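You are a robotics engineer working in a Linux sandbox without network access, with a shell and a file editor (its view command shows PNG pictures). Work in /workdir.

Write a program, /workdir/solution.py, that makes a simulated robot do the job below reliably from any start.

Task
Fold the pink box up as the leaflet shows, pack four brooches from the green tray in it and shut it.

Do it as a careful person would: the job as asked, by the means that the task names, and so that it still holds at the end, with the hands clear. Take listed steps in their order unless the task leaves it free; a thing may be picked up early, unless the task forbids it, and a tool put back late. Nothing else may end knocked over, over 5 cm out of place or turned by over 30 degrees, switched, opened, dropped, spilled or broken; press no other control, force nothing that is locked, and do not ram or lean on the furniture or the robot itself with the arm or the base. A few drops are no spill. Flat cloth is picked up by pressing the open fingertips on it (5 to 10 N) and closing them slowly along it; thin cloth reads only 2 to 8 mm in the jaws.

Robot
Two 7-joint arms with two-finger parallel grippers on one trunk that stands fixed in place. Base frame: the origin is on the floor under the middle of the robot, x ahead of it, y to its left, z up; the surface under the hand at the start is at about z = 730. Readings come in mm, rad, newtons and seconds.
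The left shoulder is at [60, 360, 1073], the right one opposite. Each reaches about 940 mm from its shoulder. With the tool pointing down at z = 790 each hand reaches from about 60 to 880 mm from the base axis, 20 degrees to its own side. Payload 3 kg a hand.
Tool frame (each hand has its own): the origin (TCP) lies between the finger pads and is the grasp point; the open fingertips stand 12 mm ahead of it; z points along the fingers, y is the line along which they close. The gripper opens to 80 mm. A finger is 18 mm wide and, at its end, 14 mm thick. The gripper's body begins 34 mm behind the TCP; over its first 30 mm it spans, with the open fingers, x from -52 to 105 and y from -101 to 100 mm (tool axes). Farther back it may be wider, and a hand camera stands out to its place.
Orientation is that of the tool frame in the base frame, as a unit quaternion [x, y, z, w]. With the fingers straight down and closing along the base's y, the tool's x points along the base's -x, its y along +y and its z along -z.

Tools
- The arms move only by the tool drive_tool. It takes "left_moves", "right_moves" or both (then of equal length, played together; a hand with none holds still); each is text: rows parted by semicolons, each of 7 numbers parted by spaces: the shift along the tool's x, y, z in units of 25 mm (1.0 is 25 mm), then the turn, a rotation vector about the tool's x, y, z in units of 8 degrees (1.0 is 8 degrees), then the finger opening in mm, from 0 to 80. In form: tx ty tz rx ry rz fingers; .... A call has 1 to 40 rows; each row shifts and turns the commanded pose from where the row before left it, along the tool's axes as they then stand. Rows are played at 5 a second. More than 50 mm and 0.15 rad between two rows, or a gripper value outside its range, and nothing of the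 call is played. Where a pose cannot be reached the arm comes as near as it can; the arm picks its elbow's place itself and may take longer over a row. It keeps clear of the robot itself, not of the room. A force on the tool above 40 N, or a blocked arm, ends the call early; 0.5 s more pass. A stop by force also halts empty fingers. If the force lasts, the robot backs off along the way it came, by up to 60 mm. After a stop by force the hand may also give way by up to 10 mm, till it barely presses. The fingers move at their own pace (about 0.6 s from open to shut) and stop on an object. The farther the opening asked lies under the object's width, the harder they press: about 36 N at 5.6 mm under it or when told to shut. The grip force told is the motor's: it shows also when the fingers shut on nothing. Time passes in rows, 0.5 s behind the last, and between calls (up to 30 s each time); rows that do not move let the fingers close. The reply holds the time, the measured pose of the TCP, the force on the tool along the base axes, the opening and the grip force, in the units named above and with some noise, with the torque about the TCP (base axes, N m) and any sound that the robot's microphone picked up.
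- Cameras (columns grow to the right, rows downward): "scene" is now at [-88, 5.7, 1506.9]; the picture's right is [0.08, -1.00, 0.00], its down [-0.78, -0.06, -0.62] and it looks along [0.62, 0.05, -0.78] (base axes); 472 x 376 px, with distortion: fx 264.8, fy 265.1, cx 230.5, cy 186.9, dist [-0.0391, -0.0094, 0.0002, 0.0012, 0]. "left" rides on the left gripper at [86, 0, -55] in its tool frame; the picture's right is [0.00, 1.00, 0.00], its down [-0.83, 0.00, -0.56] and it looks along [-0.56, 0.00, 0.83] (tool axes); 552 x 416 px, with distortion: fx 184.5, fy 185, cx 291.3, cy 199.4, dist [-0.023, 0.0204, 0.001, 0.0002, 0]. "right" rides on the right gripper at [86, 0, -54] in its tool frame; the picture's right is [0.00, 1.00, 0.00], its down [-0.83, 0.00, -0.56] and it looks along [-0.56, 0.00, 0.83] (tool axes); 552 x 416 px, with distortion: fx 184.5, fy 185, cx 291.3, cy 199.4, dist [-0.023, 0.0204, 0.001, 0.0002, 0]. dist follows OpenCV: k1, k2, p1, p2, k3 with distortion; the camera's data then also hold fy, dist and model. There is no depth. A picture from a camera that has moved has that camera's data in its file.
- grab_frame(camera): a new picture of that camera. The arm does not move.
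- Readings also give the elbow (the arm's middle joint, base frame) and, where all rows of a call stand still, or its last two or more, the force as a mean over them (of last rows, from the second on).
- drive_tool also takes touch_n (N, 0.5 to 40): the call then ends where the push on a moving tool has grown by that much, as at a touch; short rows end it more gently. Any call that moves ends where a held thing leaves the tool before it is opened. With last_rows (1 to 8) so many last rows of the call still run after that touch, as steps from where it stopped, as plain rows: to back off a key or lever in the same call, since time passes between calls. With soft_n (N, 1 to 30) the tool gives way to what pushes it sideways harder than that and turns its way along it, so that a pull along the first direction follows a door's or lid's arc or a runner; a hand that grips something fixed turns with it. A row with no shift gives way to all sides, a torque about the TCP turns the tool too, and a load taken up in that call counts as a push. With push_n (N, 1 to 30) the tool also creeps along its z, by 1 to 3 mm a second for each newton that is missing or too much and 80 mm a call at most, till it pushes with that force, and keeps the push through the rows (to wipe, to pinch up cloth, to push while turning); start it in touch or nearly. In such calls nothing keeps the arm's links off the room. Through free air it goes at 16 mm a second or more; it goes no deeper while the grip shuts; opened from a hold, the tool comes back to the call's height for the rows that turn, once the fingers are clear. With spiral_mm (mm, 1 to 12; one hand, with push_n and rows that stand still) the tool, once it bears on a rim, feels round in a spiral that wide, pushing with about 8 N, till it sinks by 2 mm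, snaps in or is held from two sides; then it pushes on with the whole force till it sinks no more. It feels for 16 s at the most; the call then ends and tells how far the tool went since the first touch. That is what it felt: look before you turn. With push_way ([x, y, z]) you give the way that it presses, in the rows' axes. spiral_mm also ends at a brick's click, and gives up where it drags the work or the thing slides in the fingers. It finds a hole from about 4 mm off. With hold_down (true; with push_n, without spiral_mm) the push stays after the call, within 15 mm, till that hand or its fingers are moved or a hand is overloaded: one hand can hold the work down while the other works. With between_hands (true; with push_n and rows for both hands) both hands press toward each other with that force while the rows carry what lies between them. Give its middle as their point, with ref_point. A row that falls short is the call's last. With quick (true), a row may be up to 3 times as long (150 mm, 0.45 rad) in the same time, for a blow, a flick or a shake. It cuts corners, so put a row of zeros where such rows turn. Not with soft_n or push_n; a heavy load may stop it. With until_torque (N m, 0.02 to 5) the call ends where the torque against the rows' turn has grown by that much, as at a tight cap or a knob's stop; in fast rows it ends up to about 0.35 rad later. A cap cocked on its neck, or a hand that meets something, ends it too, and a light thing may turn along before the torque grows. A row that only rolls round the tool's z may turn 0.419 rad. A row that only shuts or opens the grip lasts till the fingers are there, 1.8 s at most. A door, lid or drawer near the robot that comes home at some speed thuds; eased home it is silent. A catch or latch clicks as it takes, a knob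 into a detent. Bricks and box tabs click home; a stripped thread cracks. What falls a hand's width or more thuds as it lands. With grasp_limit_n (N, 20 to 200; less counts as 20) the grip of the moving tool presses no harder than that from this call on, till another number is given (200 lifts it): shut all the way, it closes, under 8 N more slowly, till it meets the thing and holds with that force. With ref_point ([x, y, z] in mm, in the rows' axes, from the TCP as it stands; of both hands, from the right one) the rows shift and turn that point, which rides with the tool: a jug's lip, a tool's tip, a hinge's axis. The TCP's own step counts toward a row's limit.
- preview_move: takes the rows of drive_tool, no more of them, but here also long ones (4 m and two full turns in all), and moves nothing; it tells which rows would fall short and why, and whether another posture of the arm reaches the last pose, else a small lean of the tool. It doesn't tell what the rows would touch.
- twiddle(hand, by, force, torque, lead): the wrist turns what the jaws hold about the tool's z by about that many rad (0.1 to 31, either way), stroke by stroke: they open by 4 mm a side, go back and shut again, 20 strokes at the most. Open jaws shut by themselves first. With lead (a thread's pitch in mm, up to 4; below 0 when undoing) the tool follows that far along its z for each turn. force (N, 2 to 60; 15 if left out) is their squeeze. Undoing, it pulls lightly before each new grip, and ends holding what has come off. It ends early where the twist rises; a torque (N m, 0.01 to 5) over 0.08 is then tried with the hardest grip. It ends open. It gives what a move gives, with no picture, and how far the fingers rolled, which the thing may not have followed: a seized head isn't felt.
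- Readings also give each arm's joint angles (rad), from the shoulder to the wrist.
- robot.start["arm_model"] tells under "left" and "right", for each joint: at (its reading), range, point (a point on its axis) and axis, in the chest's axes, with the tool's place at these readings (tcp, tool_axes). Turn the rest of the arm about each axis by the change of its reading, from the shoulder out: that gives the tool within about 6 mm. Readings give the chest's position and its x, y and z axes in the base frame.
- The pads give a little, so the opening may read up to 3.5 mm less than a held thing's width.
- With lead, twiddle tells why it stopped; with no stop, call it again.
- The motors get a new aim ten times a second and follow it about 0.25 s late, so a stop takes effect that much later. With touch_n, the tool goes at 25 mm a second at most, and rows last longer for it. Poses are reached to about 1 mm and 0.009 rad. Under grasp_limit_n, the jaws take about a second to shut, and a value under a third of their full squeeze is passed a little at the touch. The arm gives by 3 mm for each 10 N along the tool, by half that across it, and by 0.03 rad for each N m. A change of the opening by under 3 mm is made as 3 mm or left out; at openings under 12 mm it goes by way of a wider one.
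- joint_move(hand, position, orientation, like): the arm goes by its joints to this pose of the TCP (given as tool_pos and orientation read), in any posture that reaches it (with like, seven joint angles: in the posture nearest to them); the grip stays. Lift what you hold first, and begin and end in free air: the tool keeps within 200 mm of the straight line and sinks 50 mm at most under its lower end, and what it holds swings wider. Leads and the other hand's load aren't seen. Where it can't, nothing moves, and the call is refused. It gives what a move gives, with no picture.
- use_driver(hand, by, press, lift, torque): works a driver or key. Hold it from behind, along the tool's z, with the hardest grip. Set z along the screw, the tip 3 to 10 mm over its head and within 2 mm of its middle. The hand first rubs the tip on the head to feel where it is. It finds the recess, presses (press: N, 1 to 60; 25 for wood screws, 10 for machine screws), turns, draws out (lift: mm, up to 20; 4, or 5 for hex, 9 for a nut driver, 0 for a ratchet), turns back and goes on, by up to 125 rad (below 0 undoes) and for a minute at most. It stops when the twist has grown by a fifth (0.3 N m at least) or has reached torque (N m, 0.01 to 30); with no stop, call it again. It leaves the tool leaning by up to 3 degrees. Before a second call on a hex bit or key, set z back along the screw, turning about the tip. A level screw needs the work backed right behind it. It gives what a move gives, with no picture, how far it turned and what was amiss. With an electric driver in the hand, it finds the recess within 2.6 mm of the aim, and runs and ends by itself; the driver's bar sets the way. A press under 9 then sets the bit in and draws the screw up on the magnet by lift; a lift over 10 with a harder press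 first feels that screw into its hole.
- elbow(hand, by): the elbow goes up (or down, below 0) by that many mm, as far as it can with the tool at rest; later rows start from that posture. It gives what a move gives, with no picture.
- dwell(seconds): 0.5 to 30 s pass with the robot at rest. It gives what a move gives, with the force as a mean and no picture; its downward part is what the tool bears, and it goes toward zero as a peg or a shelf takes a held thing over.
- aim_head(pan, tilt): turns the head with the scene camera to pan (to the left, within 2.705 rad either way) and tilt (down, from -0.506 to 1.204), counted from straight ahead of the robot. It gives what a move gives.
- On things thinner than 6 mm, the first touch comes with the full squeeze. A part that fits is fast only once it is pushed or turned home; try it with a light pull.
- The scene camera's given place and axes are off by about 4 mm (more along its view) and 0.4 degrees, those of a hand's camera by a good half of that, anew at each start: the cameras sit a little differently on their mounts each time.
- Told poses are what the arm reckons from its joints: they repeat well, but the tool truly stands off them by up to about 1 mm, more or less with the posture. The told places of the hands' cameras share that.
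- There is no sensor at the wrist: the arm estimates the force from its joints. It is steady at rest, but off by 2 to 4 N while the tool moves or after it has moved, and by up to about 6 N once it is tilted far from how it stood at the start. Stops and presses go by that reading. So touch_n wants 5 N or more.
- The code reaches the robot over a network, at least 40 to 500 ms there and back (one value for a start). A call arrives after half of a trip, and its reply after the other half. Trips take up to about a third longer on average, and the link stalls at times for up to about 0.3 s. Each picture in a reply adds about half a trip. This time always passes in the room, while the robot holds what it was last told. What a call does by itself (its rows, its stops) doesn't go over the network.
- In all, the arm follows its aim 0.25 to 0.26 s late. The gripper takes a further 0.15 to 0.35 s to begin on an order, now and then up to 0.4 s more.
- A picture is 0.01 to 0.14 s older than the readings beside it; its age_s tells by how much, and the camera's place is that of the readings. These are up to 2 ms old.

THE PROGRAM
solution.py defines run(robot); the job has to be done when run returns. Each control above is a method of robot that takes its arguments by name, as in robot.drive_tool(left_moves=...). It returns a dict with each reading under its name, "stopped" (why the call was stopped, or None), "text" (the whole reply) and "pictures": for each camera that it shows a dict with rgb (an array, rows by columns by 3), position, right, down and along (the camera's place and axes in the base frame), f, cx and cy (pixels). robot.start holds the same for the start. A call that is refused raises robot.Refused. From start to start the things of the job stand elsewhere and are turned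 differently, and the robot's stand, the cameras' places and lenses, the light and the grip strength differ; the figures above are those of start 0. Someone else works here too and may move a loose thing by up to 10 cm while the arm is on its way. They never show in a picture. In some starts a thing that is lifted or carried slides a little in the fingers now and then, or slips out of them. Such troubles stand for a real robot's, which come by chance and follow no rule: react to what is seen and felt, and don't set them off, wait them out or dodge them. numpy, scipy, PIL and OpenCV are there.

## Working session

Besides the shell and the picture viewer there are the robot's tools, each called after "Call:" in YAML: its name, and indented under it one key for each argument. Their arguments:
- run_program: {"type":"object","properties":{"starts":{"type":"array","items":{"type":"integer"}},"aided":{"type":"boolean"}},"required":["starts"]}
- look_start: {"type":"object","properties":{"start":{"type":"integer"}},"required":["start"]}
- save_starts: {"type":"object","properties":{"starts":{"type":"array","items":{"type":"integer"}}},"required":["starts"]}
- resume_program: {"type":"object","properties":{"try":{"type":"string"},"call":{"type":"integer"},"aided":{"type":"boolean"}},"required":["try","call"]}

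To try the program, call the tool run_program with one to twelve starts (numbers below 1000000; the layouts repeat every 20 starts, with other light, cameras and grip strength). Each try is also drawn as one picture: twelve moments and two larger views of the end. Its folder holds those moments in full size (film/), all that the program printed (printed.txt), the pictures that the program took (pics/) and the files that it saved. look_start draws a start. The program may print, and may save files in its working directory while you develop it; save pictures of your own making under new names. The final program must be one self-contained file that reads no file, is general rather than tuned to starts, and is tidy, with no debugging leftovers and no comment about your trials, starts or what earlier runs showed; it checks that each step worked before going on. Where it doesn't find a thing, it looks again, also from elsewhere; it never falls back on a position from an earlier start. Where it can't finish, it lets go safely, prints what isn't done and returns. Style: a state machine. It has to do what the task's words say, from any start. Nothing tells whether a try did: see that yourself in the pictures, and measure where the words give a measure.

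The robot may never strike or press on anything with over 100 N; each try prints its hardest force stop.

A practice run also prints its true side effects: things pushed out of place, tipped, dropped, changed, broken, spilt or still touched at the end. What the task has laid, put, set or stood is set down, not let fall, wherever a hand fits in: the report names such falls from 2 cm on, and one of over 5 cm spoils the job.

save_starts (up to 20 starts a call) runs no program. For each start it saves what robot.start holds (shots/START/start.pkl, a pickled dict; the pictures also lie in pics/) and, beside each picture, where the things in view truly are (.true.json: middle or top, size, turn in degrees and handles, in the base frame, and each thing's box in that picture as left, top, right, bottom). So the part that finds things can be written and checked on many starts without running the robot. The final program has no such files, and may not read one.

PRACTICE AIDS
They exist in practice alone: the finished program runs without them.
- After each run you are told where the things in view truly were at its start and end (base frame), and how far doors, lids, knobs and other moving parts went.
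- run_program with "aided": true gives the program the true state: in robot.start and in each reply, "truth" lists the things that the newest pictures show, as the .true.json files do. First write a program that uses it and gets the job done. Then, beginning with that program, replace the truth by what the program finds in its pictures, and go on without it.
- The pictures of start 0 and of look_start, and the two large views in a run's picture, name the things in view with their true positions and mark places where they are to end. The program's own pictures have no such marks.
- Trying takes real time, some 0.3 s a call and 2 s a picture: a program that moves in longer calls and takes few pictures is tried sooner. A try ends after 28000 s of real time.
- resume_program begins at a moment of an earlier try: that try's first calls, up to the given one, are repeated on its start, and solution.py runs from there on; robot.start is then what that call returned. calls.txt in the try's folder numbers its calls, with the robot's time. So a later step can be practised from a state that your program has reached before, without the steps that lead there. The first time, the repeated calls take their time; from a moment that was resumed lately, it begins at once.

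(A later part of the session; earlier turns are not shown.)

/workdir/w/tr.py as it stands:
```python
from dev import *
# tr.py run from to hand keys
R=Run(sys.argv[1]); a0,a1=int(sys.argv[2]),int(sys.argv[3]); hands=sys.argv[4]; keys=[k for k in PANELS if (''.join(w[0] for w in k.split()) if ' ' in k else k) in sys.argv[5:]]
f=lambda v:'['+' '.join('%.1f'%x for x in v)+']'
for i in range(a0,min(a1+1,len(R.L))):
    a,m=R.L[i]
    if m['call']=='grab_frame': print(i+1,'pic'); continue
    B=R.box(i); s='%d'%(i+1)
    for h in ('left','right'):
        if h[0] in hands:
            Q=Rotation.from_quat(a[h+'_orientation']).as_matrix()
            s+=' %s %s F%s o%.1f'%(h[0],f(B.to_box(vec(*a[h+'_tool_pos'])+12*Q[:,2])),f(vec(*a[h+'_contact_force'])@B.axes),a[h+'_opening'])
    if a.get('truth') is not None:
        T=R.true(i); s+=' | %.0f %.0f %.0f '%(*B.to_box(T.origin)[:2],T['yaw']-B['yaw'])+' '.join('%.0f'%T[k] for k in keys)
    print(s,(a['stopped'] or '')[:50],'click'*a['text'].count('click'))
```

Call:
run_program:
  starts: [31,32,35,38,39,34,37,23,28]
  aided: true

```text
start 31: the program ran to its end; ended at 916 s after 401 calls; force stops 1, the hardest at 40 N; side effects: none; picture: runs/066_start31/film.png
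truly, at the start (base frame, mm): pink box middle [591.0, 211.0, 731.0], turned -16.0 degrees; brooch middle [630.0, -157.0, 746.0], turned 140.0 degrees; pink box inside top [591.0, 213.0, 733.0], turned -16.0 degrees; brooch middle [593.0, -223.0, 746.0], turned -180.0 degrees; brooch middle [528.0, -185.0, 746.0], turned 100.0 degrees; brooch middle [565.0, -120.0, 746.0], turned 60.0 degrees; green tray middle [579.0, -172.0, 735.0], turned -120.0 degrees; pink box back wall middle [617.0, 304.0, 731.0], turned to -0.0 degrees (shut 90.0, open 0.0); box leaflet middle [879.0, 307.0, 863.0], turned -88.0 degrees; pink box right back ear middle [719.0, 275.0, 731.0], turned to 0.0 degrees (shut 90.0, open 0.0); pink box right side middle [693.0, 182.0, 731.0], turned to -0.0 degrees (shut 90.0, open 0.0); pink box lid middle [641.0, 391.0, 731.0], turned to 0.0 degrees (shut 90.0, open 0.0); pink box right lid wing middle [734.0, 369.0, 731.0], turned to 0.0 degrees (shut 90.0, open 0.0); pink box left back ear middle [515.0, 332.0, 731.0], turned to 0.0 degrees (shut 90.0, open 0.0); pink box left side middle [489.0, 240.0, 731.0], turned to -0.0 degrees (shut 90.0, open 0.0); pink box left lid wing middle [550.0, 420.0, 731.0], turned to 0.0 degrees (shut 90.0, open 0.0)
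truly, at the end (base frame, mm): pink box lid middle [491.0, 94.0, 784.0], turned to 89.7 degrees (shut 90.0, open 0.0); pink box wall top middle [490.0, 18.0, 781.0], turned to 83.0 degrees (shut 90.0, open 0.0); pink box back wall middle [492.0, 159.0, 756.0], turned to 87.3 degrees (shut 90.0, open 0.0); pink box front wall middle [490.0, 15.0, 756.0], turned to 89.4 degrees (shut 90.0, open 0.0); pink box lid flap middle [490.0, 26.0, 767.0], turned to 89.4 degrees (shut 90.0, open 0.0); pink box inner wall middle [490.0, 22.0, 757.0], turned to 96.1 degrees (shut 90.0, open 0.0); pink box left lid wing middle [414.0, 91.0, 766.0], turned to 89.7 degrees (shut 90.0, open 0.0); pink box right lid wing middle [568.0, 89.0, 766.0], turned to 90.0 degrees (shut 90.0, open 0.0); green tray middle [579.0, -171.0, 735.0], turned -120.0 degrees; pink box left side middle [409.0, 88.0, 756.0], turned to 89.0 degrees (shut 90.0, open 0.0); pink box right side middle [573.0, 85.0, 756.0], turned to 89.0 degrees (shut 90.0, open 0.0); box leaflet middle [879.0, 307.0, 863.0], turned -88.0 degrees
truly, parts that move: pink box back wall turns from 90 (shut) to 0 (open) degrees: -0 at the start, -0.2 to 91.2 on the way, 87.3 at the end; pink box right back ear turns from 90 (shut) to 0 (open) degrees: 0 at the start, -39.2 to 172 on the way, 90.3 at the end; pink box right side turns from 90 (shut) to 0 (open) degrees: -0 at the start, -0 to 150.2 on the way, 89 at the end; pink box lid turns from 90 (shut) to 0 (open) degrees: 0 at the start, -0.2 to 89.7 on the way, 89.7 at the end; pink box right lid wing turns from 90 (shut) to 0 (open) degrees: 0 at the start, 0 to 172 on the way, 90 at the end; pink box left back ear turns from 90 (shut) to 0 (open) degrees: 0 at the start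, -54.7 to 172 on the way, 90.2 at the end; pink box left side turns from 90 (shut) to 0 (open) degrees: -0 at the start, -0 to 154.5 on the way, 89 at the end; pink box left lid wing turns from 90 (shut) to 0 (open) degrees: 0 at the start, 0 to 172 on the way, 89.7 at the end
slide_blank: the box seems to have been moved
  at call 24
lock_front: the inner wall did not come upright
  at call 168
The box is folded, packed and shut.
slide_blank*3 lock_front*2 stow_brooch2*2

start 32: the program ran to its end; ended at 656 s after 362 calls; force stops 0; side effects: none; picture: runs/066_start32/film.png
truly, at the start (base frame, mm): pink box middle [600.0, 212.0, 731.0], turned 18.0 degrees; brooch middle [613.0, -135.0, 746.0], turned 163.0 degrees; pink box inside top [600.0, 214.0, 733.0], turned 18.0 degrees; brooch middle [539.0, -125.0, 746.0], turned 83.0 degrees; brooch middle [530.0, -200.0, 746.0], turned 123.0 degrees; brooch middle [604.0, -210.0, 746.0], turned -157.0 degrees; green tray middle [572.0, -168.0, 735.0], turned -97.0 degrees; pink box left back ear middle [470.0, 270.0, 731.0], turned to 0.0 degrees (shut 90.0, open 0.0); pink box left side middle [499.0, 179.0, 731.0], turned to -0.0 degrees (shut 90.0, open 0.0); pink box back wall middle [570.0, 304.0, 731.0], turned to -0.0 degrees (shut 90.0, open 0.0); pink box left lid wing middle [450.0, 363.0, 731.0], turned to 0.0 degrees (shut 90.0, open 0.0); pink box left front ear middle [530.0, 86.0, 731.0], turned to -0.0 degrees (shut 90.0, open 0.0); pink box lid middle [542.0, 390.0, 731.0], turned to 0.0 degrees (shut 90.0, open 0.0); pink box front wall middle [630.0, 121.0, 731.0], turned to -0.0 degrees (shut 90.0, open 0.0); pink box wall top middle [639.0, 94.0, 731.0],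 turned to -0.0 degrees (shut 90.0, open 0.0); pink box right back ear middle [671.0, 336.0, 731.0], turned to 0.0 degrees (shut 90.0, open 0.0)
truly, at the end (base frame, mm): pink box lid middle [479.0, 96.0, 777.0], turned to 94.4 degrees (shut 90.0, open 0.0); pink box wall top middle [477.0, 21.0, 781.0], turned to 86.2 degrees (shut 90.0, open 0.0); pink box front wall middle [477.0, 17.0, 756.0], turned to 89.4 degrees (shut 90.0, open 0.0); pink box back wall middle [480.0, 162.0, 756.0], turned to 88.3 degrees (shut 90.0, open 0.0); pink box inner wall middle [477.0, 25.0, 757.0], turned to 93.0 degrees (shut 90.0, open 0.0); pink box lid flap middle [477.0, 29.0, 754.0], turned to 85.5 degrees (shut 90.0, open 0.0); green tray middle [572.0, -168.0, 735.0], turned -97.0 degrees; pink box left side middle [397.0, 91.0, 756.0], turned to 89.6 degrees (shut 90.0, open 0.0); pink box right side middle [560.0, 87.0, 756.0], turned to 89.6 degrees (shut 90.0, open 0.0); box leaflet middle [868.0, 330.0, 863.0], turned -81.0 degrees
truly, parts that move: pink box left back ear turns from 90 (shut) to 0 (open) degrees: 0 at the start, -55.6 to 172 on the way, 89.5 at the end; pink box left side turns from 90 (shut) to 0 (open) degrees: -0 at the start, -0.2 to 154.7 on the way, 89.6 at the end; pink box back wall turns from 90 (shut) to 0 (open) degrees: -0 at the start, -0.2 to 90.5 on the way, 88.3 at the end; pink box left lid wing turns from 90 (shut) to 0 (open) degrees: 0 at the start, -0.7 to 172 on the way, 87.9 at the end; pink box left front ear turns from 90 (shut) to 0 (open) degrees: -0 at the start, -55.6 to 162.9 on the way, 89.6 at the end; pink box lid turns from 90 (shut) to 0 (open) degrees: 0 at the start, -0.2 to 94.4 on the way, 94.4 at the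 end; pink box front wall turns from 90 (shut) to 0 (open) degrees: -0 at the start, -0 to 91 on the way, 89.4 at the end; pink box wall top turns from 90 (shut) to 0 (open) degrees: -0 at the start, -0.1 to 98.1 on the way, 86.2 at the end
The box is folded, packed and shut.
slide_blank*2

start 35: the program ran to its end; ended at 454 s after 223 calls; force stops 0; side effects: none; picture: runs/066_start35/film.png
truly, at the start (base frame, mm): pink box middle [595.0, 214.0, 731.0], turned -11.0 degrees; brooch middle [587.0, -83.0, 746.0], turned -28.0 degrees; pink box inside top [595.0, 216.0, 733.0], turned -11.0 degrees; brooch middle [627.0, -147.0, 746.0], turned -108.0 degrees; brooch middle [563.0, -187.0, 746.0], turned -148.0 degrees; brooch middle [523.0, -123.0, 746.0], turned -68.0 degrees; green tray middle [575.0, -134.0, 735.0], turned 32.0 degrees; pink box left front ear middle [472.0, 139.0, 731.0], turned to -0.0 degrees (shut 90.0, open 0.0); pink box left side middle [490.0, 234.0, 731.0], turned to -0.0 degrees (shut 90.0, open 0.0); pink box front wall middle [576.0, 120.0, 731.0], turned to -0.0 degrees (shut 90.0, open 0.0); pink box wall top middle [571.0, 92.0, 731.0], turned to -0.0 degrees (shut 90.0, open 0.0); pink box inner wall middle [566.0, 66.0, 731.0], turned to 0.0 degrees (shut 90.0, open 0.0); pink t-shirt middle [926.0, -159.0, 762.0], its own corners (two of the hem, then the upper outer ends) [[1005.0, -154.0, 731.0], [933.0, -163.0, 731.0], [877.0, -61.0, 731.0], [981.0, -236.0, 731.0]], the middle of its top edge [842.0, -137.0, 735.0], 21% lying open; pink box left back ear middle [509.0, 328.0, 731.0], turned to 0.0 degrees (shut 90.0, open 0.0); pink box back wall middle [613.0, 309.0, 731.0], turned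 to -0.0 degrees (shut 90.0, open 0.0); pink box right front ear middle [680.0, 99.0, 731.0], turned to -0.0 degrees (shut 90.0, open 0.0)
truly, at the end (base frame, mm): pink box middle [311.0, -328.0, 58.0], turned 112.0 degrees; brooch middle [587.0, -83.0, 746.0], turned -28.0 degrees; pink box inside top [312.0, -327.0, 57.0], turned 112.0 degrees; brooch middle [627.0, -147.0, 746.0], turned -108.0 degrees; brooch middle [563.0, -187.0, 746.0], turned -148.0 degrees; brooch middle [523.0, -123.0, 746.0], turned -68.0 degrees; green tray middle [575.0, -134.0, 735.0], turned 32.0 degrees; box leaflet middle [892.0, 288.0, 863.0], turned -84.0 degrees
truly, parts that move: pink box left front ear turns from 90 (shut) to 0 (open) degrees: -0 at the start, -45.9 to 160.7 on the way, 90 at the end; pink box left side turns from 90 (shut) to 0 (open) degrees: -0 at the start, -0.5 to 152 on the way, 83.4 at the end; pink box front wall turns from 90 (shut) to 0 (open) degrees: -0 at the start, -0 to 91.8 on the way, 55.7 at the end; pink box wall top turns from 90 (shut) to 0 (open) degrees: -0 at the start, -0.1 to 71.7 on the way, 38.9 at the end; pink box inner wall turns from 90 (shut) to 0 (open) degrees: 0 at the start, 0 to 119.2 on the way, 70.9 at the end; pink box left back ear turns from 90 (shut) to 0 (open) degrees: 0 at the start, -45.8 to 172 on the way, 89.8 at the end; pink box back wall turns from 90 (shut) to 0 (open) degrees: -0 at the start, -2.7 to 1.5 on the way, 1.5 at the end; pink box right front ear turns from 90 (shut) to 0 (open) degrees: -0 at the start, -36.4 to 160.6 on the way, 86.4 at the end
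assess: stopped in row 5 (right hand): the held thing left the tool; the commanded pose is now the measured one
  at call 157
assess: the right hand fell short
  at call 200
survey: the box or the tray is not in sight
  at call 205
survey: the box or the tray is not in sight
  at call 209
survey: the box or the tray is not in sight
  at call 213
survey: the box or the tray is not in sight
  at call 217
survey: the box or the tray is not in sight
  at call 221
  at call 222
Not done: the box is not folded up; only 0 of 4 brooches are packed; the lid is not shut
survey*8 slide_blank*2 lock_front*2

start 38: the program ran to its end; ended at 359 s after 191 calls; force stops 1, the hardest at 40 N; side effects: brooch box right dust is still touched; picture: runs/066_start38/film.png
truly, at the start (base frame, mm): pink box middle [573.0, 254.0, 731.0], turned -9.0 degrees; brooch middle [558.0, -191.0, 746.0], turned -105.0 degrees; pink box inside top [573.0, 256.0, 733.0], turned -9.0 degrees; brooch middle [486.0, -171.0, 746.0], turned -25.0 degrees; brooch middle [506.0, -99.0, 746.0], turned 15.0 degrees; brooch middle [578.0, -119.0, 746.0], turned -65.0 degrees; pink box back wall middle [587.0, 349.0, 731.0], turned to -0.0 degrees (shut 90.0, open 0.0); box leaflet middle [817.0, 264.0, 863.0], turned -93.0 degrees; pink box right back ear middle [692.0, 333.0, 731.0], turned to 0.0 degrees (shut 90.0, open 0.0); pink box right side middle [678.0, 238.0, 731.0], turned to -0.0 degrees (shut 90.0, open 0.0); pink box lid middle [601.0, 439.0, 731.0], turned to 0.0 degrees (shut 90.0, open 0.0); pink box right lid wing middle [696.0, 428.0, 731.0], turned to 0.0 degrees (shut 90.0, open 0.0); pink box left back ear middle [483.0, 364.0, 731.0], turned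 to 0.0 degrees (shut 90.0, open 0.0); pink box left side middle [468.0, 270.0, 731.0], turned to -0.0 degrees (shut 90.0, open 0.0); pink box front wall middle [559.0, 159.0, 731.0], turned to -0.0 degrees (shut 90.0, open 0.0); pink box right front ear middle [664.0, 142.0, 731.0], turned to -0.0 degrees (shut 90.0, open 0.0)
truly, at the end (base frame, mm): pink box middle [392.0, -151.0, 738.0], turned 96.0 degrees; brooch middle [558.0, -191.0, 746.0], turned -105.0 degrees; pink box inside top [390.0, -151.0, 739.0], turned 96.0 degrees; brooch middle [490.0, -171.0, 746.0], turned -24.0 degrees; brooch middle [506.0, -99.0, 746.0], turned 15.0 degrees; brooch middle [578.0, -119.0, 746.0], turned -65.0 degrees; pink box left front ear middle [464.0, -199.0, 774.0], turned to 86.2 degrees (shut 90.0, open 0.0); pink box left side middle [398.0, -235.0, 762.0], turned to 82.2 degrees (shut 90.0, open 0.0); pink box inner wall middle [464.0, -143.0, 801.0], turned to 70.4 degrees (shut 90.0, open 0.0); pink box wall top middle [488.0, -141.0, 792.0], turned to 35.7 degrees (shut 90.0, open 0.0); pink box front wall middle [476.0, -142.0, 768.0], turned to 51.5 degrees (shut 90.0, open 0.0); pink box left back ear middle [327.0, -215.0, 757.0], turned to 89.4 degrees (shut 90.0, open 0.0); box leaflet middle [817.0, 264.0, 863.0], turned -93.0 degrees; green tray middle [532.0, -145.0, 735.0], turned 75.0 degrees; pink box right front ear middle [451.0, -89.0, 774.0], turned to 88.0 degrees (shut 90.0, open 0.0)
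truly, parts that move: pink box back wall turns from 90 (shut) to 0 (open) degrees: -0 at the start, -13.1 to 3 on the way, 2.1 at the end; pink box right back ear turns from 90 (shut) to 0 (open) degrees: 0 at the start, -44.3 to 172 on the way, 89.6 at the end; pink box right side turns from 90 (shut) to 0 (open) degrees: -0 at the start, -0 to 151.6 on the way, 83.2 at the end; pink box lid turns from 90 (shut) to 0 (open) degrees: 0 at the start, -0.1 to 0.1 on the way, -0 at the end; pink box right lid wing turns from 90 (shut) to 0 (open) degrees: 0 at the start, 0 to 0.2 on the way, 0.2 at the end; pink box left back ear turns from 90 (shut) to 0 (open) degrees: 0 at the start, -42.4 to 172 on the way, 89.4 at the end; pink box left side turns from 90 (shut) to 0 (open) degrees: -0 at the start, -0 to 151 on the way, 82.2 at the end; pink box front wall turns from 90 (shut) to 0 (open) degrees: -0 at the start, -0 to 91.3 on the way, 51.5 at the end
assess: the left hand fell short
  at call 162
assess: the right hand fell short
  at call 169
survey: the box or the tray is not in sight
  at call 173
survey: the box or the tray is not in sight
  at call 177
survey: the box or the tray is not in sight
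  at call 181
survey: the box or the tray is not in sight
  at call 185
survey: the box or the tray is not in sight
  at call 189
  at call 190
Not done: the box is not folded up; only 0 of 4 brooches are packed; the lid is not shut
survey*8 slide_blank*2

start 39: the program ran to its end; ended at 678 s after 386 calls; force stops 0; side effects: none; picture: runs/066_start39/film.png
truly, at the start (base frame, mm): pink box middle [643.0, 283.0, 731.0], turned 8.0 degrees; brooch middle [717.0, -121.0, 746.0], turned 82.0 degrees; pink box inside top [643.0, 285.0, 733.0], turned 8.0 degrees; brooch middle [641.0, -125.0, 746.0], turned 122.0 degrees; brooch middle [714.0, -47.0, 746.0], turned 2.0 degrees; brooch middle [639.0, -50.0, 746.0], turned 42.0 degrees; pink box left front ear middle [552.0, 171.0, 731.0], turned to -0.0 degrees (shut 90.0, open 0.0); pink box front wall middle [657.0, 188.0, 731.0], turned to -0.0 degrees (shut 90.0, open 0.0); pink box left side middle [538.0, 268.0, 731.0], turned to -0.0 degrees (shut 90.0, open 0.0); pink box wall top middle [661.0, 160.0, 731.0], turned to -0.0 degrees (shut 90.0, open 0.0); pink box inner wall middle [665.0, 133.0, 731.0], turned to 0.0 degrees (shut 90.0, open 0.0); pink box left back ear middle [524.0, 362.0, 731.0], turned to 0.0 degrees (shut 90.0, open 0.0); pink box back wall middle [629.0, 378.0, 731.0], turned to -0.0 degrees (shut 90.0, open 0.0); pink box right front ear middle [762.0, 202.0, 731.0], turned to -0.0 degrees (shut 90.0, open 0.0); pink box right side middle [748.0, 298.0, 731.0], turned to -0.0 degrees (shut 90.0, open 0.0); green tray middle [678.0, -86.0, 735.0], turned -178.0 degrees
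truly, at the end (base frame, mm): pink box lid middle [540.0, 118.0, 779.0], turned to 93.4 degrees (shut 90.0, open 0.0); pink box wall top middle [537.0, 42.0, 781.0], turned to 79.2 degrees (shut 90.0, open 0.0); pink box front wall middle [537.0, 39.0, 756.0], turned to 89.5 degrees (shut 90.0, open 0.0); pink box back wall middle [542.0, 183.0, 756.0], turned to 87.5 degrees (shut 90.0, open 0.0); pink box inner wall middle [537.0, 46.0, 758.0], turned to 99.8 degrees (shut 90.0, open 0.0); pink box lid flap middle [537.0, 51.0, 758.0], turned to 86.3 degrees (shut 90.0, open 0.0); pink box left side middle [458.0, 114.0, 756.0], turned to 89.6 degrees (shut 90.0, open 0.0); pink box right side middle [621.0, 108.0, 756.0], turned to 89.6 degrees (shut 90.0, open 0.0); green tray middle [678.0, -86.0, 735.0], turned -178.0 degrees
truly, parts that move: pink box left front ear turns from 90 (shut) to 0 (open) degrees: -0 at the start, -43.2 to 160.3 on the way, 89.6 at the end; pink box front wall turns from 90 (shut) to 0 (open) degrees: -0 at the start, -0 to 91.1 on the way, 89.5 at the end; pink box left side turns from 90 (shut) to 0 (open) degrees: -0 at the start, -0.1 to 151.2 on the way, 89.6 at the end; pink box wall top turns from 90 (shut) to 0 (open) degrees: -0 at the start, -0.1 to 86.3 on the way, 79.2 at the end; pink box inner wall turns from 90 (shut) to 0 (open) degrees: 0 at the start, 0 to 110.1 on the way, 99.8 at the end; pink box left back ear turns from 90 (shut) to 0 (open) degrees: 0 at the start, -43.1 to 172 on the way, 89.4 at the end; pink box back wall turns from 90 (shut) to 0 (open) degrees: -0 at the start, -0.2 to 90.5 on the way, 87.5 at the end; pink box right front ear turns from 90 (shut) to 0 (open) degrees: -0 at the start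, -30.2 to 159.7 on the way, 89.6 at the end
The box is folded, packed and shut.
slide_blank*2 press_tabs*2

start 34: the program ran to its end; ended at 672 s after 357 calls; force stops 0; side effects: none; picture: runs/066_start34/film.png
truly, at the start (base frame, mm): pink box middle [668.0, 213.0, 731.0], turned 11.0 degrees; brooch middle [640.0, -200.0, 746.0], turned 139.0 degrees; pink box inside top [667.0, 215.0, 733.0], turned 11.0 degrees; brooch middle [602.0, -265.0, 746.0], turned 179.0 degrees; brooch middle [576.0, -161.0, 746.0], turned 59.0 degrees; brooch middle [537.0, -226.0, 746.0], turned 99.0 degrees; green tray middle [589.0, -213.0, 735.0], turned -121.0 degrees; pink box left side middle [564.0, 193.0, 731.0], turned to -0.0 degrees (shut 90.0, open 0.0); pink box left back ear middle [546.0, 287.0, 731.0], turned to 0.0 degrees (shut 90.0, open 0.0); pink box left front ear middle [582.0, 97.0, 731.0], turned to -0.0 degrees (shut 90.0, open 0.0); pink box left lid wing middle [538.0, 382.0, 731.0], turned to 0.0 degrees (shut 90.0, open 0.0); pink box back wall middle [650.0, 307.0, 731.0], turned to -0.0 degrees (shut 90.0, open 0.0); pink box front wall middle [686.0, 118.0, 731.0], turned to -0.0 degrees (shut 90.0, open 0.0); pink box wall top middle [691.0, 91.0, 731.0], turned to -0.0 degrees (shut 90.0, open 0.0); pink box inner wall middle [696.0, 64.0, 731.0], turned to 0.0 degrees (shut 90.0, open 0.0); pink box lid middle [632.0, 397.0, 731.0], turned to 0.0 degrees (shut 90.0, open 0.0)
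truly, at the end (base frame, mm): pink box lid middle [533.0, 97.0, 777.0], turned to 93.2 degrees (shut 90.0, open 0.0); pink box wall top middle [532.0, 23.0, 781.0], turned to 79.9 degrees (shut 90.0, open 0.0); pink box back wall middle [534.0, 163.0, 756.0], turned to 89.5 degrees (shut 90.0, open 0.0); pink box front wall middle [532.0, 20.0, 756.0], turned to 89.5 degrees (shut 90.0, open 0.0); pink box inner wall middle [532.0, 27.0, 758.0], turned to 99.1 degrees (shut 90.0, open 0.0); green tray middle [589.0, -213.0, 735.0], turned -121.0 degrees; pink box left lid wing middle [455.0, 96.0, 759.0], turned to 88.5 degrees (shut 90.0, open 0.0); pink box left side middle [451.0, 93.0, 756.0], turned to 89.5 degrees (shut 90.0, open 0.0); pink box right side middle [615.0, 91.0, 756.0], turned to 89.5 degrees (shut 90.0, open 0.0); box leaflet middle [931.0, 150.0, 863.0], turned -75.0 degrees
truly, parts that move: pink box left side turns from 90 (shut) to 0 (open) degrees: -0 at the start, -0.4 to 152.9 on the way, 89.5 at the end; pink box left back ear turns from 90 (shut) to 0 (open) degrees: 0 at the start, -49.2 to 172 on the way, 89.6 at the end; pink box left front ear turns from 90 (shut) to 0 (open) degrees: -0 at the start, -49.2 to 162.4 on the way, 89.6 at the end; pink box left lid wing turns from 90 (shut) to 0 (open) degrees: 0 at the start, -0.7 to 172 on the way, 88.5 at the end; pink box back wall turns from 90 (shut) to 0 (open) degrees: -0 at the start, -0.1 to 90.5 on the way, 89.5 at the end; pink box front wall turns from 90 (shut) to 0 (open) degrees: -0 at the start, -0 to 91.8 on the way, 89.5 at the end; pink box wall top turns from 90 (shut) to 0 (open) degrees: -0 at the start, -0.1 to 82.5 on the way, 79.9 at the end; pink box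 inner wall turns from 90 (shut) to 0 (open) degrees: 0 at the start, 0 to 110.5 on the way, 99.1 at the end
The box is folded, packed and shut.
slide_blank*2

start 37: the program ran to its end; ended at 638 s after 349 calls; force stops 0; side effects: none; picture: runs/066_start37/film.png
truly, at the start (base frame, mm): pink box middle [526.0, 113.0, 731.0], turned -5.0 degrees; brooch middle [626.0, -287.0, 746.0], turned 38.0 degrees; pink box inside top [526.0, 115.0, 733.0], turned -5.0 degrees; brooch middle [676.0, -232.0, 746.0], turned -42.0 degrees; brooch middle [570.0, -237.0, 746.0], turned 78.0 degrees; brooch middle [620.0, -182.0, 746.0], turned -2.0 degrees; pink box front wall middle [517.0, 18.0, 731.0], turned to -0.0 degrees (shut 90.0, open 0.0); pink box left side middle [420.0, 123.0, 731.0], turned to -0.0 degrees (shut 90.0, open 0.0); pink box left front ear middle [411.0, 26.0, 731.0], turned to -0.0 degrees (shut 90.0, open 0.0); pink box wall top middle [514.0, -10.0, 731.0], turned to -0.0 degrees (shut 90.0, open 0.0); pink box inner wall middle [512.0, -38.0, 731.0], turned to 0.0 degrees (shut 90.0, open 0.0); green tray middle [623.0, -235.0, 735.0], turned 138.0 degrees; pink box back wall middle [535.0, 209.0, 731.0], turned to -0.0 degrees (shut 90.0, open 0.0); pink box right side middle [631.0, 104.0, 731.0], turned to -0.0 degrees (shut 90.0, open 0.0); pink box right front ear middle [622.0, 7.0, 731.0], turned to -0.0 degrees (shut 90.0, open 0.0); pink box left back ear middle [429.0, 219.0, 731.0], turned to 0.0 degrees (shut 90.0, open 0.0)
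truly, at the end (base frame, mm): pink box lid middle [502.0, 95.0, 779.0], turned to 93.5 degrees (shut 90.0, open 0.0); pink box wall top middle [500.0, 20.0, 781.0], turned to 86.6 degrees (shut 90.0, open 0.0); pink box back wall middle [503.0, 161.0, 756.0], turned to 87.5 degrees (shut 90.0, open 0.0); pink box front wall middle [500.0, 16.0, 756.0], turned to 89.4 degrees (shut 90.0, open 0.0); pink box inner wall middle [500.0, 24.0, 757.0], turned to 92.5 degrees (shut 90.0, open 0.0); pink box left side middle [420.0, 90.0, 756.0], turned to 89.6 degrees (shut 90.0, open 0.0); pink box right side middle [583.0, 86.0, 756.0], turned to 89.6 degrees (shut 90.0, open 0.0); green tray middle [623.0, -235.0, 735.0], turned 138.0 degrees; box leaflet middle [878.0, 152.0, 863.0], turned -95.0 degrees
truly, parts that move: pink box front wall turns from 90 (shut) to 0 (open) degrees: -0 at the start, -0 to 91.1 on the way, 89.4 at the end; pink box left side turns from 90 (shut) to 0 (open) degrees: -0 at the start, -0 to 154.2 on the way, 89.6 at the end; pink box left front ear turns from 90 (shut) to 0 (open) degrees: -0 at the start, -53.8 to 159.9 on the way, 89.6 at the end; pink box wall top turns from 90 (shut) to 0 (open) degrees: -0 at the start, -0.1 to 97.9 on the way, 86.6 at the end; pink box inner wall turns from 90 (shut) to 0 (open) degrees: 0 at the start, 0 to 105.8 on the way, 92.5 at the end; pink box back wall turns from 90 (shut) to 0 (open) degrees: -0 at the start, -0.1 to 90.5 on the way, 87.5 at the end; pink box right side turns from 90 (shut) to 0 (open) degrees: -0 at the start, -0 to 148.6 on the way, 89.6 at the end; pink box right front ear turns from 90 (shut) to 0 (open) degrees: -0 at the start, -33.3 to 160.6 on the way, 89.6 at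 the end
The box is folded, packed and shut.

start 23: the program ran to its end; ended at 707 s after 359 calls; force stops 0; side effects: none; picture: runs/066_start23/film.png
truly, at the start (base frame, mm): pink box middle [651.0, 265.0, 731.0], turned -7.0 degrees; brooch middle [599.0, -172.0, 746.0], turned 101.0 degrees; pink box inside top [651.0, 267.0, 733.0], turned -7.0 degrees; brooch middle [695.0, -126.0, 746.0], turned -19.0 degrees; brooch middle [624.0, -101.0, 746.0], turned 21.0 degrees; brooch middle [670.0, -196.0, 746.0], turned 61.0 degrees; green tray middle [647.0, -149.0, 735.0], turned 161.0 degrees; pink box left side middle [546.0, 279.0, 731.0], turned to -0.0 degrees (shut 90.0, open 0.0); pink box front wall middle [639.0, 170.0, 731.0], turned to -0.0 degrees (shut 90.0, open 0.0); pink box left front ear middle [534.0, 182.0, 731.0], turned to -0.0 degrees (shut 90.0, open 0.0); pink box back wall middle [663.0, 361.0, 731.0], turned to -0.0 degrees (shut 90.0, open 0.0); pink box left back ear middle [558.0, 374.0, 731.0], turned to 0.0 degrees (shut 90.0, open 0.0); pink box wall top middle [636.0, 142.0, 731.0], turned to -0.0 degrees (shut 90.0, open 0.0); pink box inner wall middle [632.0, 115.0, 731.0], turned to 0.0 degrees (shut 90.0, open 0.0); pink box right side middle [757.0, 252.0, 731.0], turned to -0.0 degrees (shut 90.0, open 0.0); pink box right front ear middle [744.0, 156.0, 731.0], turned to -0.0 degrees (shut 90.0, open 0.0)
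truly, at the end (base frame, mm): pink box lid middle [533.0, 98.0, 778.0], turned to 94.4 degrees (shut 90.0, open 0.0); pink box wall top middle [530.0, 22.0, 781.0], turned to 84.4 degrees (shut 90.0, open 0.0); pink box front wall middle [530.0, 19.0, 756.0], turned to 89.4 degrees (shut 90.0, open 0.0); pink box back wall middle [536.0, 163.0, 756.0], turned to 87.6 degrees (shut 90.0, open 0.0); pink box inner wall middle [530.0, 26.0, 757.0], turned to 94.7 degrees (shut 90.0, open 0.0); pink box lid flap middle [530.0, 31.0, 756.0], turned to 85.3 degrees (shut 90.0, open 0.0); pink box left side middle [451.0, 95.0, 756.0], turned to 89.7 degrees (shut 90.0, open 0.0); pink box right side middle [614.0, 87.0, 756.0], turned to 89.7 degrees (shut 90.0, open 0.0); green tray middle [647.0, -149.0, 735.0], turned 161.0 degrees; box leaflet middle [902.0, 237.0, 863.0], turned -95.0 degrees
truly, parts that move: pink box left side turns from 90 (shut) to 0 (open) degrees: -0 at the start, -1.7 to 154 on the way, 89.7 at the end; pink box front wall turns from 90 (shut) to 0 (open) degrees: -0 at the start, -0 to 91.3 on the way, 89.4 at the end; pink box left front ear turns from 90 (shut) to 0 (open) degrees: -0 at the start, -53.2 to 160.4 on the way, 89.6 at the end; pink box back wall turns from 90 (shut) to 0 (open) degrees: -0 at the start, -0.2 to 90.5 on the way, 87.6 at the end; pink box left back ear turns from 90 (shut) to 0 (open) degrees: 0 at the start, -53.2 to 172 on the way, 89.7 at the end; pink box wall top turns from 90 (shut) to 0 (open) degrees: -0 at the start, -0.1 to 90.3 on the way, 84.4 at the end; pink box inner wall turns from 90 (shut) to 0 (open) degrees: 0 at the start, 0 to 107.5 on the way, 94.7 at the end; pink box right side turns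 from 90 (shut) to 0 (open) degrees: -0 at the start, -0 to 149.3 on the way, 89.7 at the end
The box is folded, packed and shut.
slide_blank*2

start 28: the program ran to its end; ended at 657 s after 359 calls; force stops 0; side effects: none; picture: runs/066_start28/film.png
truly, at the start (base frame, mm): pink box middle [632.0, 150.0, 731.0], turned 29.0 degrees; brooch middle [588.0, -134.0, 746.0], turned -94.0 degrees; pink box inside top [631.0, 152.0, 733.0], turned 29.0 degrees; brooch middle [546.0, -196.0, 746.0], turned -174.0 degrees; brooch middle [526.0, -92.0, 746.0], turned -134.0 degrees; brooch middle [484.0, -154.0, 746.0], turned 146.0 degrees; green tray middle [536.0, -144.0, 735.0], turned -34.0 degrees; pink box back wall middle [586.0, 235.0, 731.0], turned to -0.0 degrees (shut 90.0, open 0.0); pink box left side middle [538.0, 99.0, 731.0], turned to -0.0 degrees (shut 90.0, open 0.0); pink box left back ear middle [493.0, 184.0, 731.0], turned to 0.0 degrees (shut 90.0, open 0.0); pink box front wall middle [678.0, 66.0, 731.0], turned to -0.0 degrees (shut 90.0, open 0.0); pink box right side middle [725.0, 201.0, 731.0], turned to -0.0 degrees (shut 90.0, open 0.0); pink box right back ear middle [679.0, 285.0, 731.0], turned to 0.0 degrees (shut 90.0, open 0.0); pink box left front ear middle [585.0, 14.0, 731.0], turned to -0.0 degrees (shut 90.0, open 0.0); pink box wall top middle [691.0, 41.0, 731.0], turned to -0.0 degrees (shut 90.0, open 0.0); pink box lid middle [542.0, 315.0, 731.0], turned to 0.0 degrees (shut 90.0, open 0.0)
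truly, at the end (base frame, mm): pink box lid middle [501.0, 97.0, 780.0], turned to 93.2 degrees (shut 90.0, open 0.0); pink box wall top middle [499.0, 22.0, 781.0], turned to 79.9 degrees (shut 90.0, open 0.0); green tray middle [536.0, -144.0, 735.0], turned -34.0 degrees; pink box front wall middle [498.0, 19.0, 756.0], turned to 89.5 degrees (shut 90.0, open 0.0); pink box back wall middle [503.0, 163.0, 756.0], turned to 87.4 degrees (shut 90.0, open 0.0); pink box inner wall middle [499.0, 26.0, 758.0], turned to 99.1 degrees (shut 90.0, open 0.0); pink box lid flap middle [499.0, 30.0, 759.0], turned to 86.5 degrees (shut 90.0, open 0.0); pink box left side middle [419.0, 93.0, 756.0], turned to 89.6 degrees (shut 90.0, open 0.0); pink box right side middle [583.0, 88.0, 756.0], turned to 89.6 degrees (shut 90.0, open 0.0); box leaflet middle [890.0, 150.0, 863.0], turned -80.0 degrees
truly, parts that move: pink box back wall turns from 90 (shut) to 0 (open) degrees: -0 at the start, -0.1 to 90.5 on the way, 87.4 at the end; pink box left side turns from 90 (shut) to 0 (open) degrees: -0 at the start, -0 to 152.5 on the way, 89.6 at the end; pink box left back ear turns from 90 (shut) to 0 (open) degrees: 0 at the start, -47.7 to 172 on the way, 89.4 at the end; pink box front wall turns from 90 (shut) to 0 (open) degrees: -0 at the start, -0 to 91.6 on the way, 89.5 at the end; pink box right side turns from 90 (shut) to 0 (open) degrees: -0 at the start, -0 to 148.6 on the way, 89.6 at the end; pink box right back ear turns from 90 (shut) to 0 (open) degrees: 0 at the start, -33.5 to 172 on the way, 89.4 at the end; pink box left front ear turns from 90 (shut) to 0 (open) degrees: -0 at the start, -47.8 to 160.1 on the way, 89.6 at the end; pink box wall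 top turns from 90 (shut) to 0 (open) degrees: -0 at the start, -0.1 to 82.9 on the way, 79.9 at the end
The box is folded, packed and shut.
slide_blank*2
```

```bash
cd /workdir/w; for r in 35:149:160 38:147:162 31:160:186 39:147:175 34:148:158 28:148:158; do IFS=: read s a b <<<$r; echo == $s; python3 tr.py 066_start$s $a $b r fw wt iw | cut -c1-170; done
```

```text
== 35
150 r [43.2 -58.2 17.3] F[-0.8 0.7 5.1] o31.2 | -1 1 -0 88 67 83 0  
151 r [42.7 -68.8 14.8] F[0.1 0.7 1.4] o9.1 | -1 -0 -0 90 72 108 0  
152 r [43.1 -68.6 8.3] F[1.0 0.7 3.1] o14.1 | -1 -2 -0 90 65 109 0  
153 r [43.2 -68.5 8.1] F[-1.4 0.1 4.1] o9.1 | -1 1 -0 90 67 113 0  
154 r [43.5 -68.0 8.0] F[-4.4 -5.8 20.7] o9.1 | -1 1 -0 90 67 113 0  
155 r [42.8 -68.3 8.9] F[0.9 1.6 -0.9] o20.5 | -2 -4 -0 89 66 100 0  
156 r [43.1 -68.1 74.1] F[-0.8 1.1 -0.5] o40.7 | -2 -15 -0 86 50 89 0  
157 r [22.2 -112.5 102.5] F[0.4 0.9 -1.9] o8.9 | -43 -69 29 90 63 117 0 stopped in row 5 (right hand): the held thing left 
158 r [22.3 -112.3 102.6] F[0.3 1.2 -1.6] o29.6 | -24 -82 34 87 51 95 0  
159 r [22.1 -113.0 188.9] F[-1.1 -0.1 -0.9] o29.6 | -6 -92 47 87 50 94 0  
160 r [49.5 -644.3 288.5] F[0.1 0.5 -1.6] o79.6 | -8 -146 30 87 50 94 1  
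161 r [49.5 -644.3 288.6] F[0.2 0.6 -1.6] o79.6 | -8 -146 30 87 50 94 1  
== 38
148 r [43.3 -56.5 46.7] F[-0.5 -4.4 6.8] o37.0 | 1 2 0 91 53 41 0  
149 r [42.7 -54.8 35.1] F[-1.4 -2.9 5.7] o37.0 | 1 2 0 91 48 74 0  
150 r [43.3 -57.1 22.2] F[-1.5 -0.4 11.6] o31.4 | 1 -0 0 91 46 99 0  
151 r [42.9 -68.6 17.3] F[-3.0 0.0 4.7] o8.8 | -0 -0 0 90 59 120 0  
152 r [42.8 -69.3 9.9] F[-2.0 -2.1 8.8] o13.8 | -0 -3 0 90 53 120 0  
153 r [43.2 -68.9 9.5] F[-1.7 -2.2 5.7] o9.0 | 1 -0 -1 91 58 121 0  
154 r [43.5 -68.2 9.4] F[-7.8 -9.2 24.2] o9.0 | 1 -0 0 90 60 120 0  
155 r [42.9 -68.4 9.5] F[-2.0 1.2 1.9] o20.2 | 1 -4 0 89 62 106 0  
156 r [41.7 -68.8 74.0] F[-1.9 -0.1 -2.7] o41.0 | -2 -17 0 86 44 93 0  
157 r [-20.0 -200.9 159.6] F[-3.3 -0.4 -1.3] o9.0 | -89 -232 91 90 60 120 0  
158 r [-20.0 -201.0 159.4] F[-1.8 -1.3 -0.3] o9.0 | -89 -232 90 90 60 120 0  
159 pic
160 pic
161 r [-16.0 -201.1 161.9] F[10.2 4.2 0.7] o14.6 | -81 -213 81 90 60 120 0  
162 r [-16.0 -201.0 161.7] F[7.8 3.2 -0.8] o14.7 | -81 -213 81 90 60 120 0  
163 r [-13.3 -201.3 162.8] F[-0.4 0.6 -2.1] o34.7 | -57 -200 90 84 43 90 0  
== 31
161 r [42.7 -63.2 9.5] F[-1.5 -0.6 1.1] o21.7 | 4 5 -2 1 -0 0 0  
162 r [42.6 -69.1 9.0] F[-1.6 0.2 4.7] o2.7 | 5 4 -2 1 -0 0 0  
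163 r [43.1 -63.4 7.3] F[-1.1 -1.3 0.6] o21.7 | 5 4 -2 1 -0 0 0  
164 r [43.3 -69.6 6.9] F[-0.8 -0.3 0.1] o2.7 | 6 3 -2 1 -0 0 0  
165 r [42.7 -63.4 7.1] F[-0.2 -1.4 0.8] o21.7 | 6 5 -2 1 -0 0 0  
166 r [43.1 -68.7 7.1] F[-1.6 0.9 1.2] o2.7 | 6 4 -2 1 -0 0 0  
167 r [42.4 -63.8 7.0] F[-1.3 -0.3 1.0] o21.7 | 6 4 -2 1 -0 0 0  
168 r [42.4 -63.8 7.0] F[-1.3 -0.3 0.9] o69.9 | 6 4 -2 1 -0 0 0  
169 r [42.9 -63.4 187.9] F[-0.6 -0.4 0.2] o69.9 | 6 4 -2 1 -0 0 0  
170 r [-18.9 -200.6 160.0] F[-1.9 0.4 -0.4] o0.0 | 6 4 -2 1 -0 0 0  
171 r [-18.6 -201.0 160.0] F[-1.5 -0.1 -1.3] o0.0 | 6 4 -2 1 -0 0 0  
172 pic
173 pic
174 r [43.0 -210.0 68.1] F[-1.6 -0.3 -0.2] o0.0 | -0 2 1 1 -0 0 0  
175 pic
176 r [41.9 -204.0 14.0] F[0.2 0.2 0.8] o0.0 | -0 2 1 1 -0 0 0  
177 r [42.0 -203.8 14.0] F[0.1 0.3 0.8] o0.0 | -0 2 1 1 -0 0 0  
178 r [42.0 -200.0 2.9] F[-0.9 0.4 0.9] o0.0 | 1 3 -0 1 -0 0 0  
179 r [41.6 -187.7 3.2] F[-1.7 0.0 -0.5] o0.0 | 1 3 -0 1 -0 0 0  
180 r [41.5 -169.6 36.3] F[-1.4 0.0 -3.1] o0.0 | 1 3 -0 20 9 8 0  
181 r [41.8 -107.2 85.9] F[0.6 -2.3 -1.8] o0.0 | 1 4 -0 68 8 7 0  
182 r [42.0 -85.6 77.1] F[0.2 -2.3 0.3] o0.0 | 1 4 -0 84 5 5 0  
183 r [41.8 -55.3 49.9] F[-3.1 -2.3 7.9] o36.9 | 1 4 -0 91 62 22 0  
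184 r [42.0 -55.1 48.5] F[-1.8 -1.6 5.5] o36.9 | 1 4 -0 91 64 22 0  
185 r [42.3 -54.2 34.1] F[-0.9 1.2 2.6] o37.0 | 1 4 -0 90 74 48 0  
186 r [41.7 -58.0 17.3] F[0.4 -0.8 3.3] o29.8 | 1 1 -0 89 94 56 0  
187 r [42.1 -68.3 17.7] F[-0.3 0.8 5.8] o8.9 | 1 1 1 90 73 108 0  
== 39
148 r [42.5 -54.8 47.6] F[-3.0 -0.8 7.6] o37.2 | 1 4 -0 91 61 28 0  
149 r [43.2 -53.9 35.4] F[-0.4 -0.4 5.4] o37.2 | 1 4 -0 91 61 59 0  
150 r [42.6 -57.6 18.3] F[0.9 0.6 3.7] o29.4 | 1 2 -0 88 86 64 0  
151 r [42.4 -67.0 18.1] F[-0.1 3.2 4.6] o9.3 | 1 2 -0 90 73 107 0  
152 r [42.9 -67.7 7.9] F[0.2 -1.3 1.7] o13.3 | 1 1 -0 90 70 108 0  
153 r [42.3 -67.7 7.7] F[-1.9 -2.1 1.6] o9.0 | 1 1 -0 90 70 110 0  
154 r [43.1 -67.2 7.7] F[-4.6 -6.1 17.6] o9.0 | 1 2 -0 90 70 110 0  
155 r [41.8 -68.0 9.0] F[-0.8 -0.4 -3.3] o20.1 | 1 1 -0 90 70 108 0  
156 r [42.7 -67.9 74.8] F[-0.3 0.7 -3.4] o40.0 | 1 1 -0 90 70 108 0  
157 r [-19.9 -200.1 160.0] F[-1.4 0.1 0.0] o0.0 | 1 1 -0 90 70 108 0  
158 r [-19.8 -200.0 160.0] F[-1.1 1.1 -0.5] o0.0 | 1 1 -0 90 70 108 0  
159 pic
160 pic
161 r [-18.8 -201.3 159.9] F[-1.0 1.9 0.1] o0.0 | 0 -0 1 90 70 108 0  
162 r [41.8 -66.1 74.4] F[-0.6 0.8 -1.3] o0.0 | 0 -0 1 90 70 108 0  
163 pic
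164 r [42.6 -65.8 57.7] F[-0.0 -0.5 -2.6] o0.0 | 0 -0 1 90 70 108 0  
165 r [43.1 -65.3 53.8] F[-3.4 -4.0 16.2] o0.0 | 1 1 1 90 70 108 0  
166 r [43.3 -64.8 53.7] F[-8.2 -7.4 25.4] o0.0 | 1 1 1 91 69 109 0  
167 r [42.6 -66.3 110.1] F[-0.7 -1.0 -2.6] o0.0 | 1 1 1 90 70 108 0  
168 r [-18.6 -200.0 160.8] F[-0.3 2.2 -1.6] o0.0 | 1 1 1 90 70 108 0  
169 r [-18.3 -200.8 160.6] F[-0.1 0.7 -0.6] o0.0 | 1 1 1 90 70 108 0  
170 pic
171 pic
172 r [-18.9 -200.5 160.6] F[-1.9 0.3 -1.6] o0.0 | 1 0 1 90 70 108 0  
173 r [42.4 -66.2 75.3] F[0.0 0.7 -0.4] o44.3 | 1 0 1 90 70 108 0  
174 pic
175 r [41.4 -68.6 11.7] F[-0.6 0.4 -2.5] o9.0 | 1 0 -0 90 73 107 0  
176 r [41.4 -68.6 11.7] F[-0.5 0.4 -2.6] o9.0 | 1 0 -0 90 73 107 0  
== 34
149 r [43.4 -55.7 48.3] F[0.9 -1.2 6.6] o39.2 | 0 4 -0 92 62 25 0  
150 r [45.6 -54.3 45.9] F[-4.2 -6.7 24.3] o39.0 | 1 7 -0 91 48 53 0  
151 r [42.7 -58.0 16.6] F[-0.5 0.6 1.8] o30.7 | -1 2 -0 88 80 71 0  
152 r [43.0 -68.8 15.4] F[-0.1 2.6 2.8] o9.0 | -1 1 -0 90 70 110 0  
153 r [43.1 -67.9 7.8] F[1.0 0.4 4.4] o13.8 | -1 -0 -0 90 70 104 0  
154 r [43.1 -68.4 7.8] F[0.6 0.7 4.7] o9.1 | -1 1 -0 90 70 110 0  
155 r [43.2 -68.1 7.7] F[-4.8 -5.7 23.1] o9.1 | -1 2 -0 90 70 110 0  
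156 r [42.9 -67.4 8.6] F[0.3 1.1 -0.2] o20.2 | -1 2 -0 90 82 97 0  clickclick
157 r [42.1 -68.0 74.1] F[-0.7 2.0 -0.6] o40.1 | -1 2 -0 90 82 97 0  
158 r [-20.2 -199.9 158.3] F[-0.2 2.9 -0.2] o0.0 | -1 2 -0 90 82 97 0  
159 r [-20.2 -200.0 158.3] F[-0.2 0.9 0.9] o0.0 | -1 2 -0 90 82 97 0  
== 28
149 r [43.2 -55.8 49.1] F[1.2 -1.6 6.8] o37.0 | 0 5 -1 92 64 20 0  
150 r [45.2 -53.8 44.2] F[0.6 -4.5 20.0] o37.0 | 0 6 -1 91 45 62 0  
151 r [43.0 -59.1 16.0] F[2.4 -1.4 3.1] o30.4 | -1 1 -1 88 83 68 0  
152 r [42.7 -68.5 15.7] F[-0.2 -2.0 3.1] o9.0 | -1 -0 0 90 70 110 0  
153 r [42.9 -68.4 8.9] F[1.7 -2.1 4.0] o14.0 | -1 -1 -1 89 71 104 0  
154 r [43.1 -68.3 8.2] F[1.6 -0.2 5.1] o9.2 | -1 1 0 90 70 110 0  
155 r [43.3 -67.9 8.1] F[-2.8 -6.2 21.9] o9.2 | -1 1 0 90 70 110 0  
156 r [42.8 -68.1 10.0] F[1.4 0.7 0.2] o20.2 | -1 1 -1 90 83 96 0  clickclick
157 r [42.6 -68.7 74.7] F[1.3 -0.5 0.1] o40.2 | -1 1 -1 90 83 96 0  
158 r [-20.2 -200.9 159.7] F[2.0 -1.0 -1.7] o0.0 | -1 1 -1 90 83 96 0  
159 r [-19.7 -200.6 159.7] F[1.0 0.1 -0.8] o0.0 | -1 1 -1 90 83 96 0  
```

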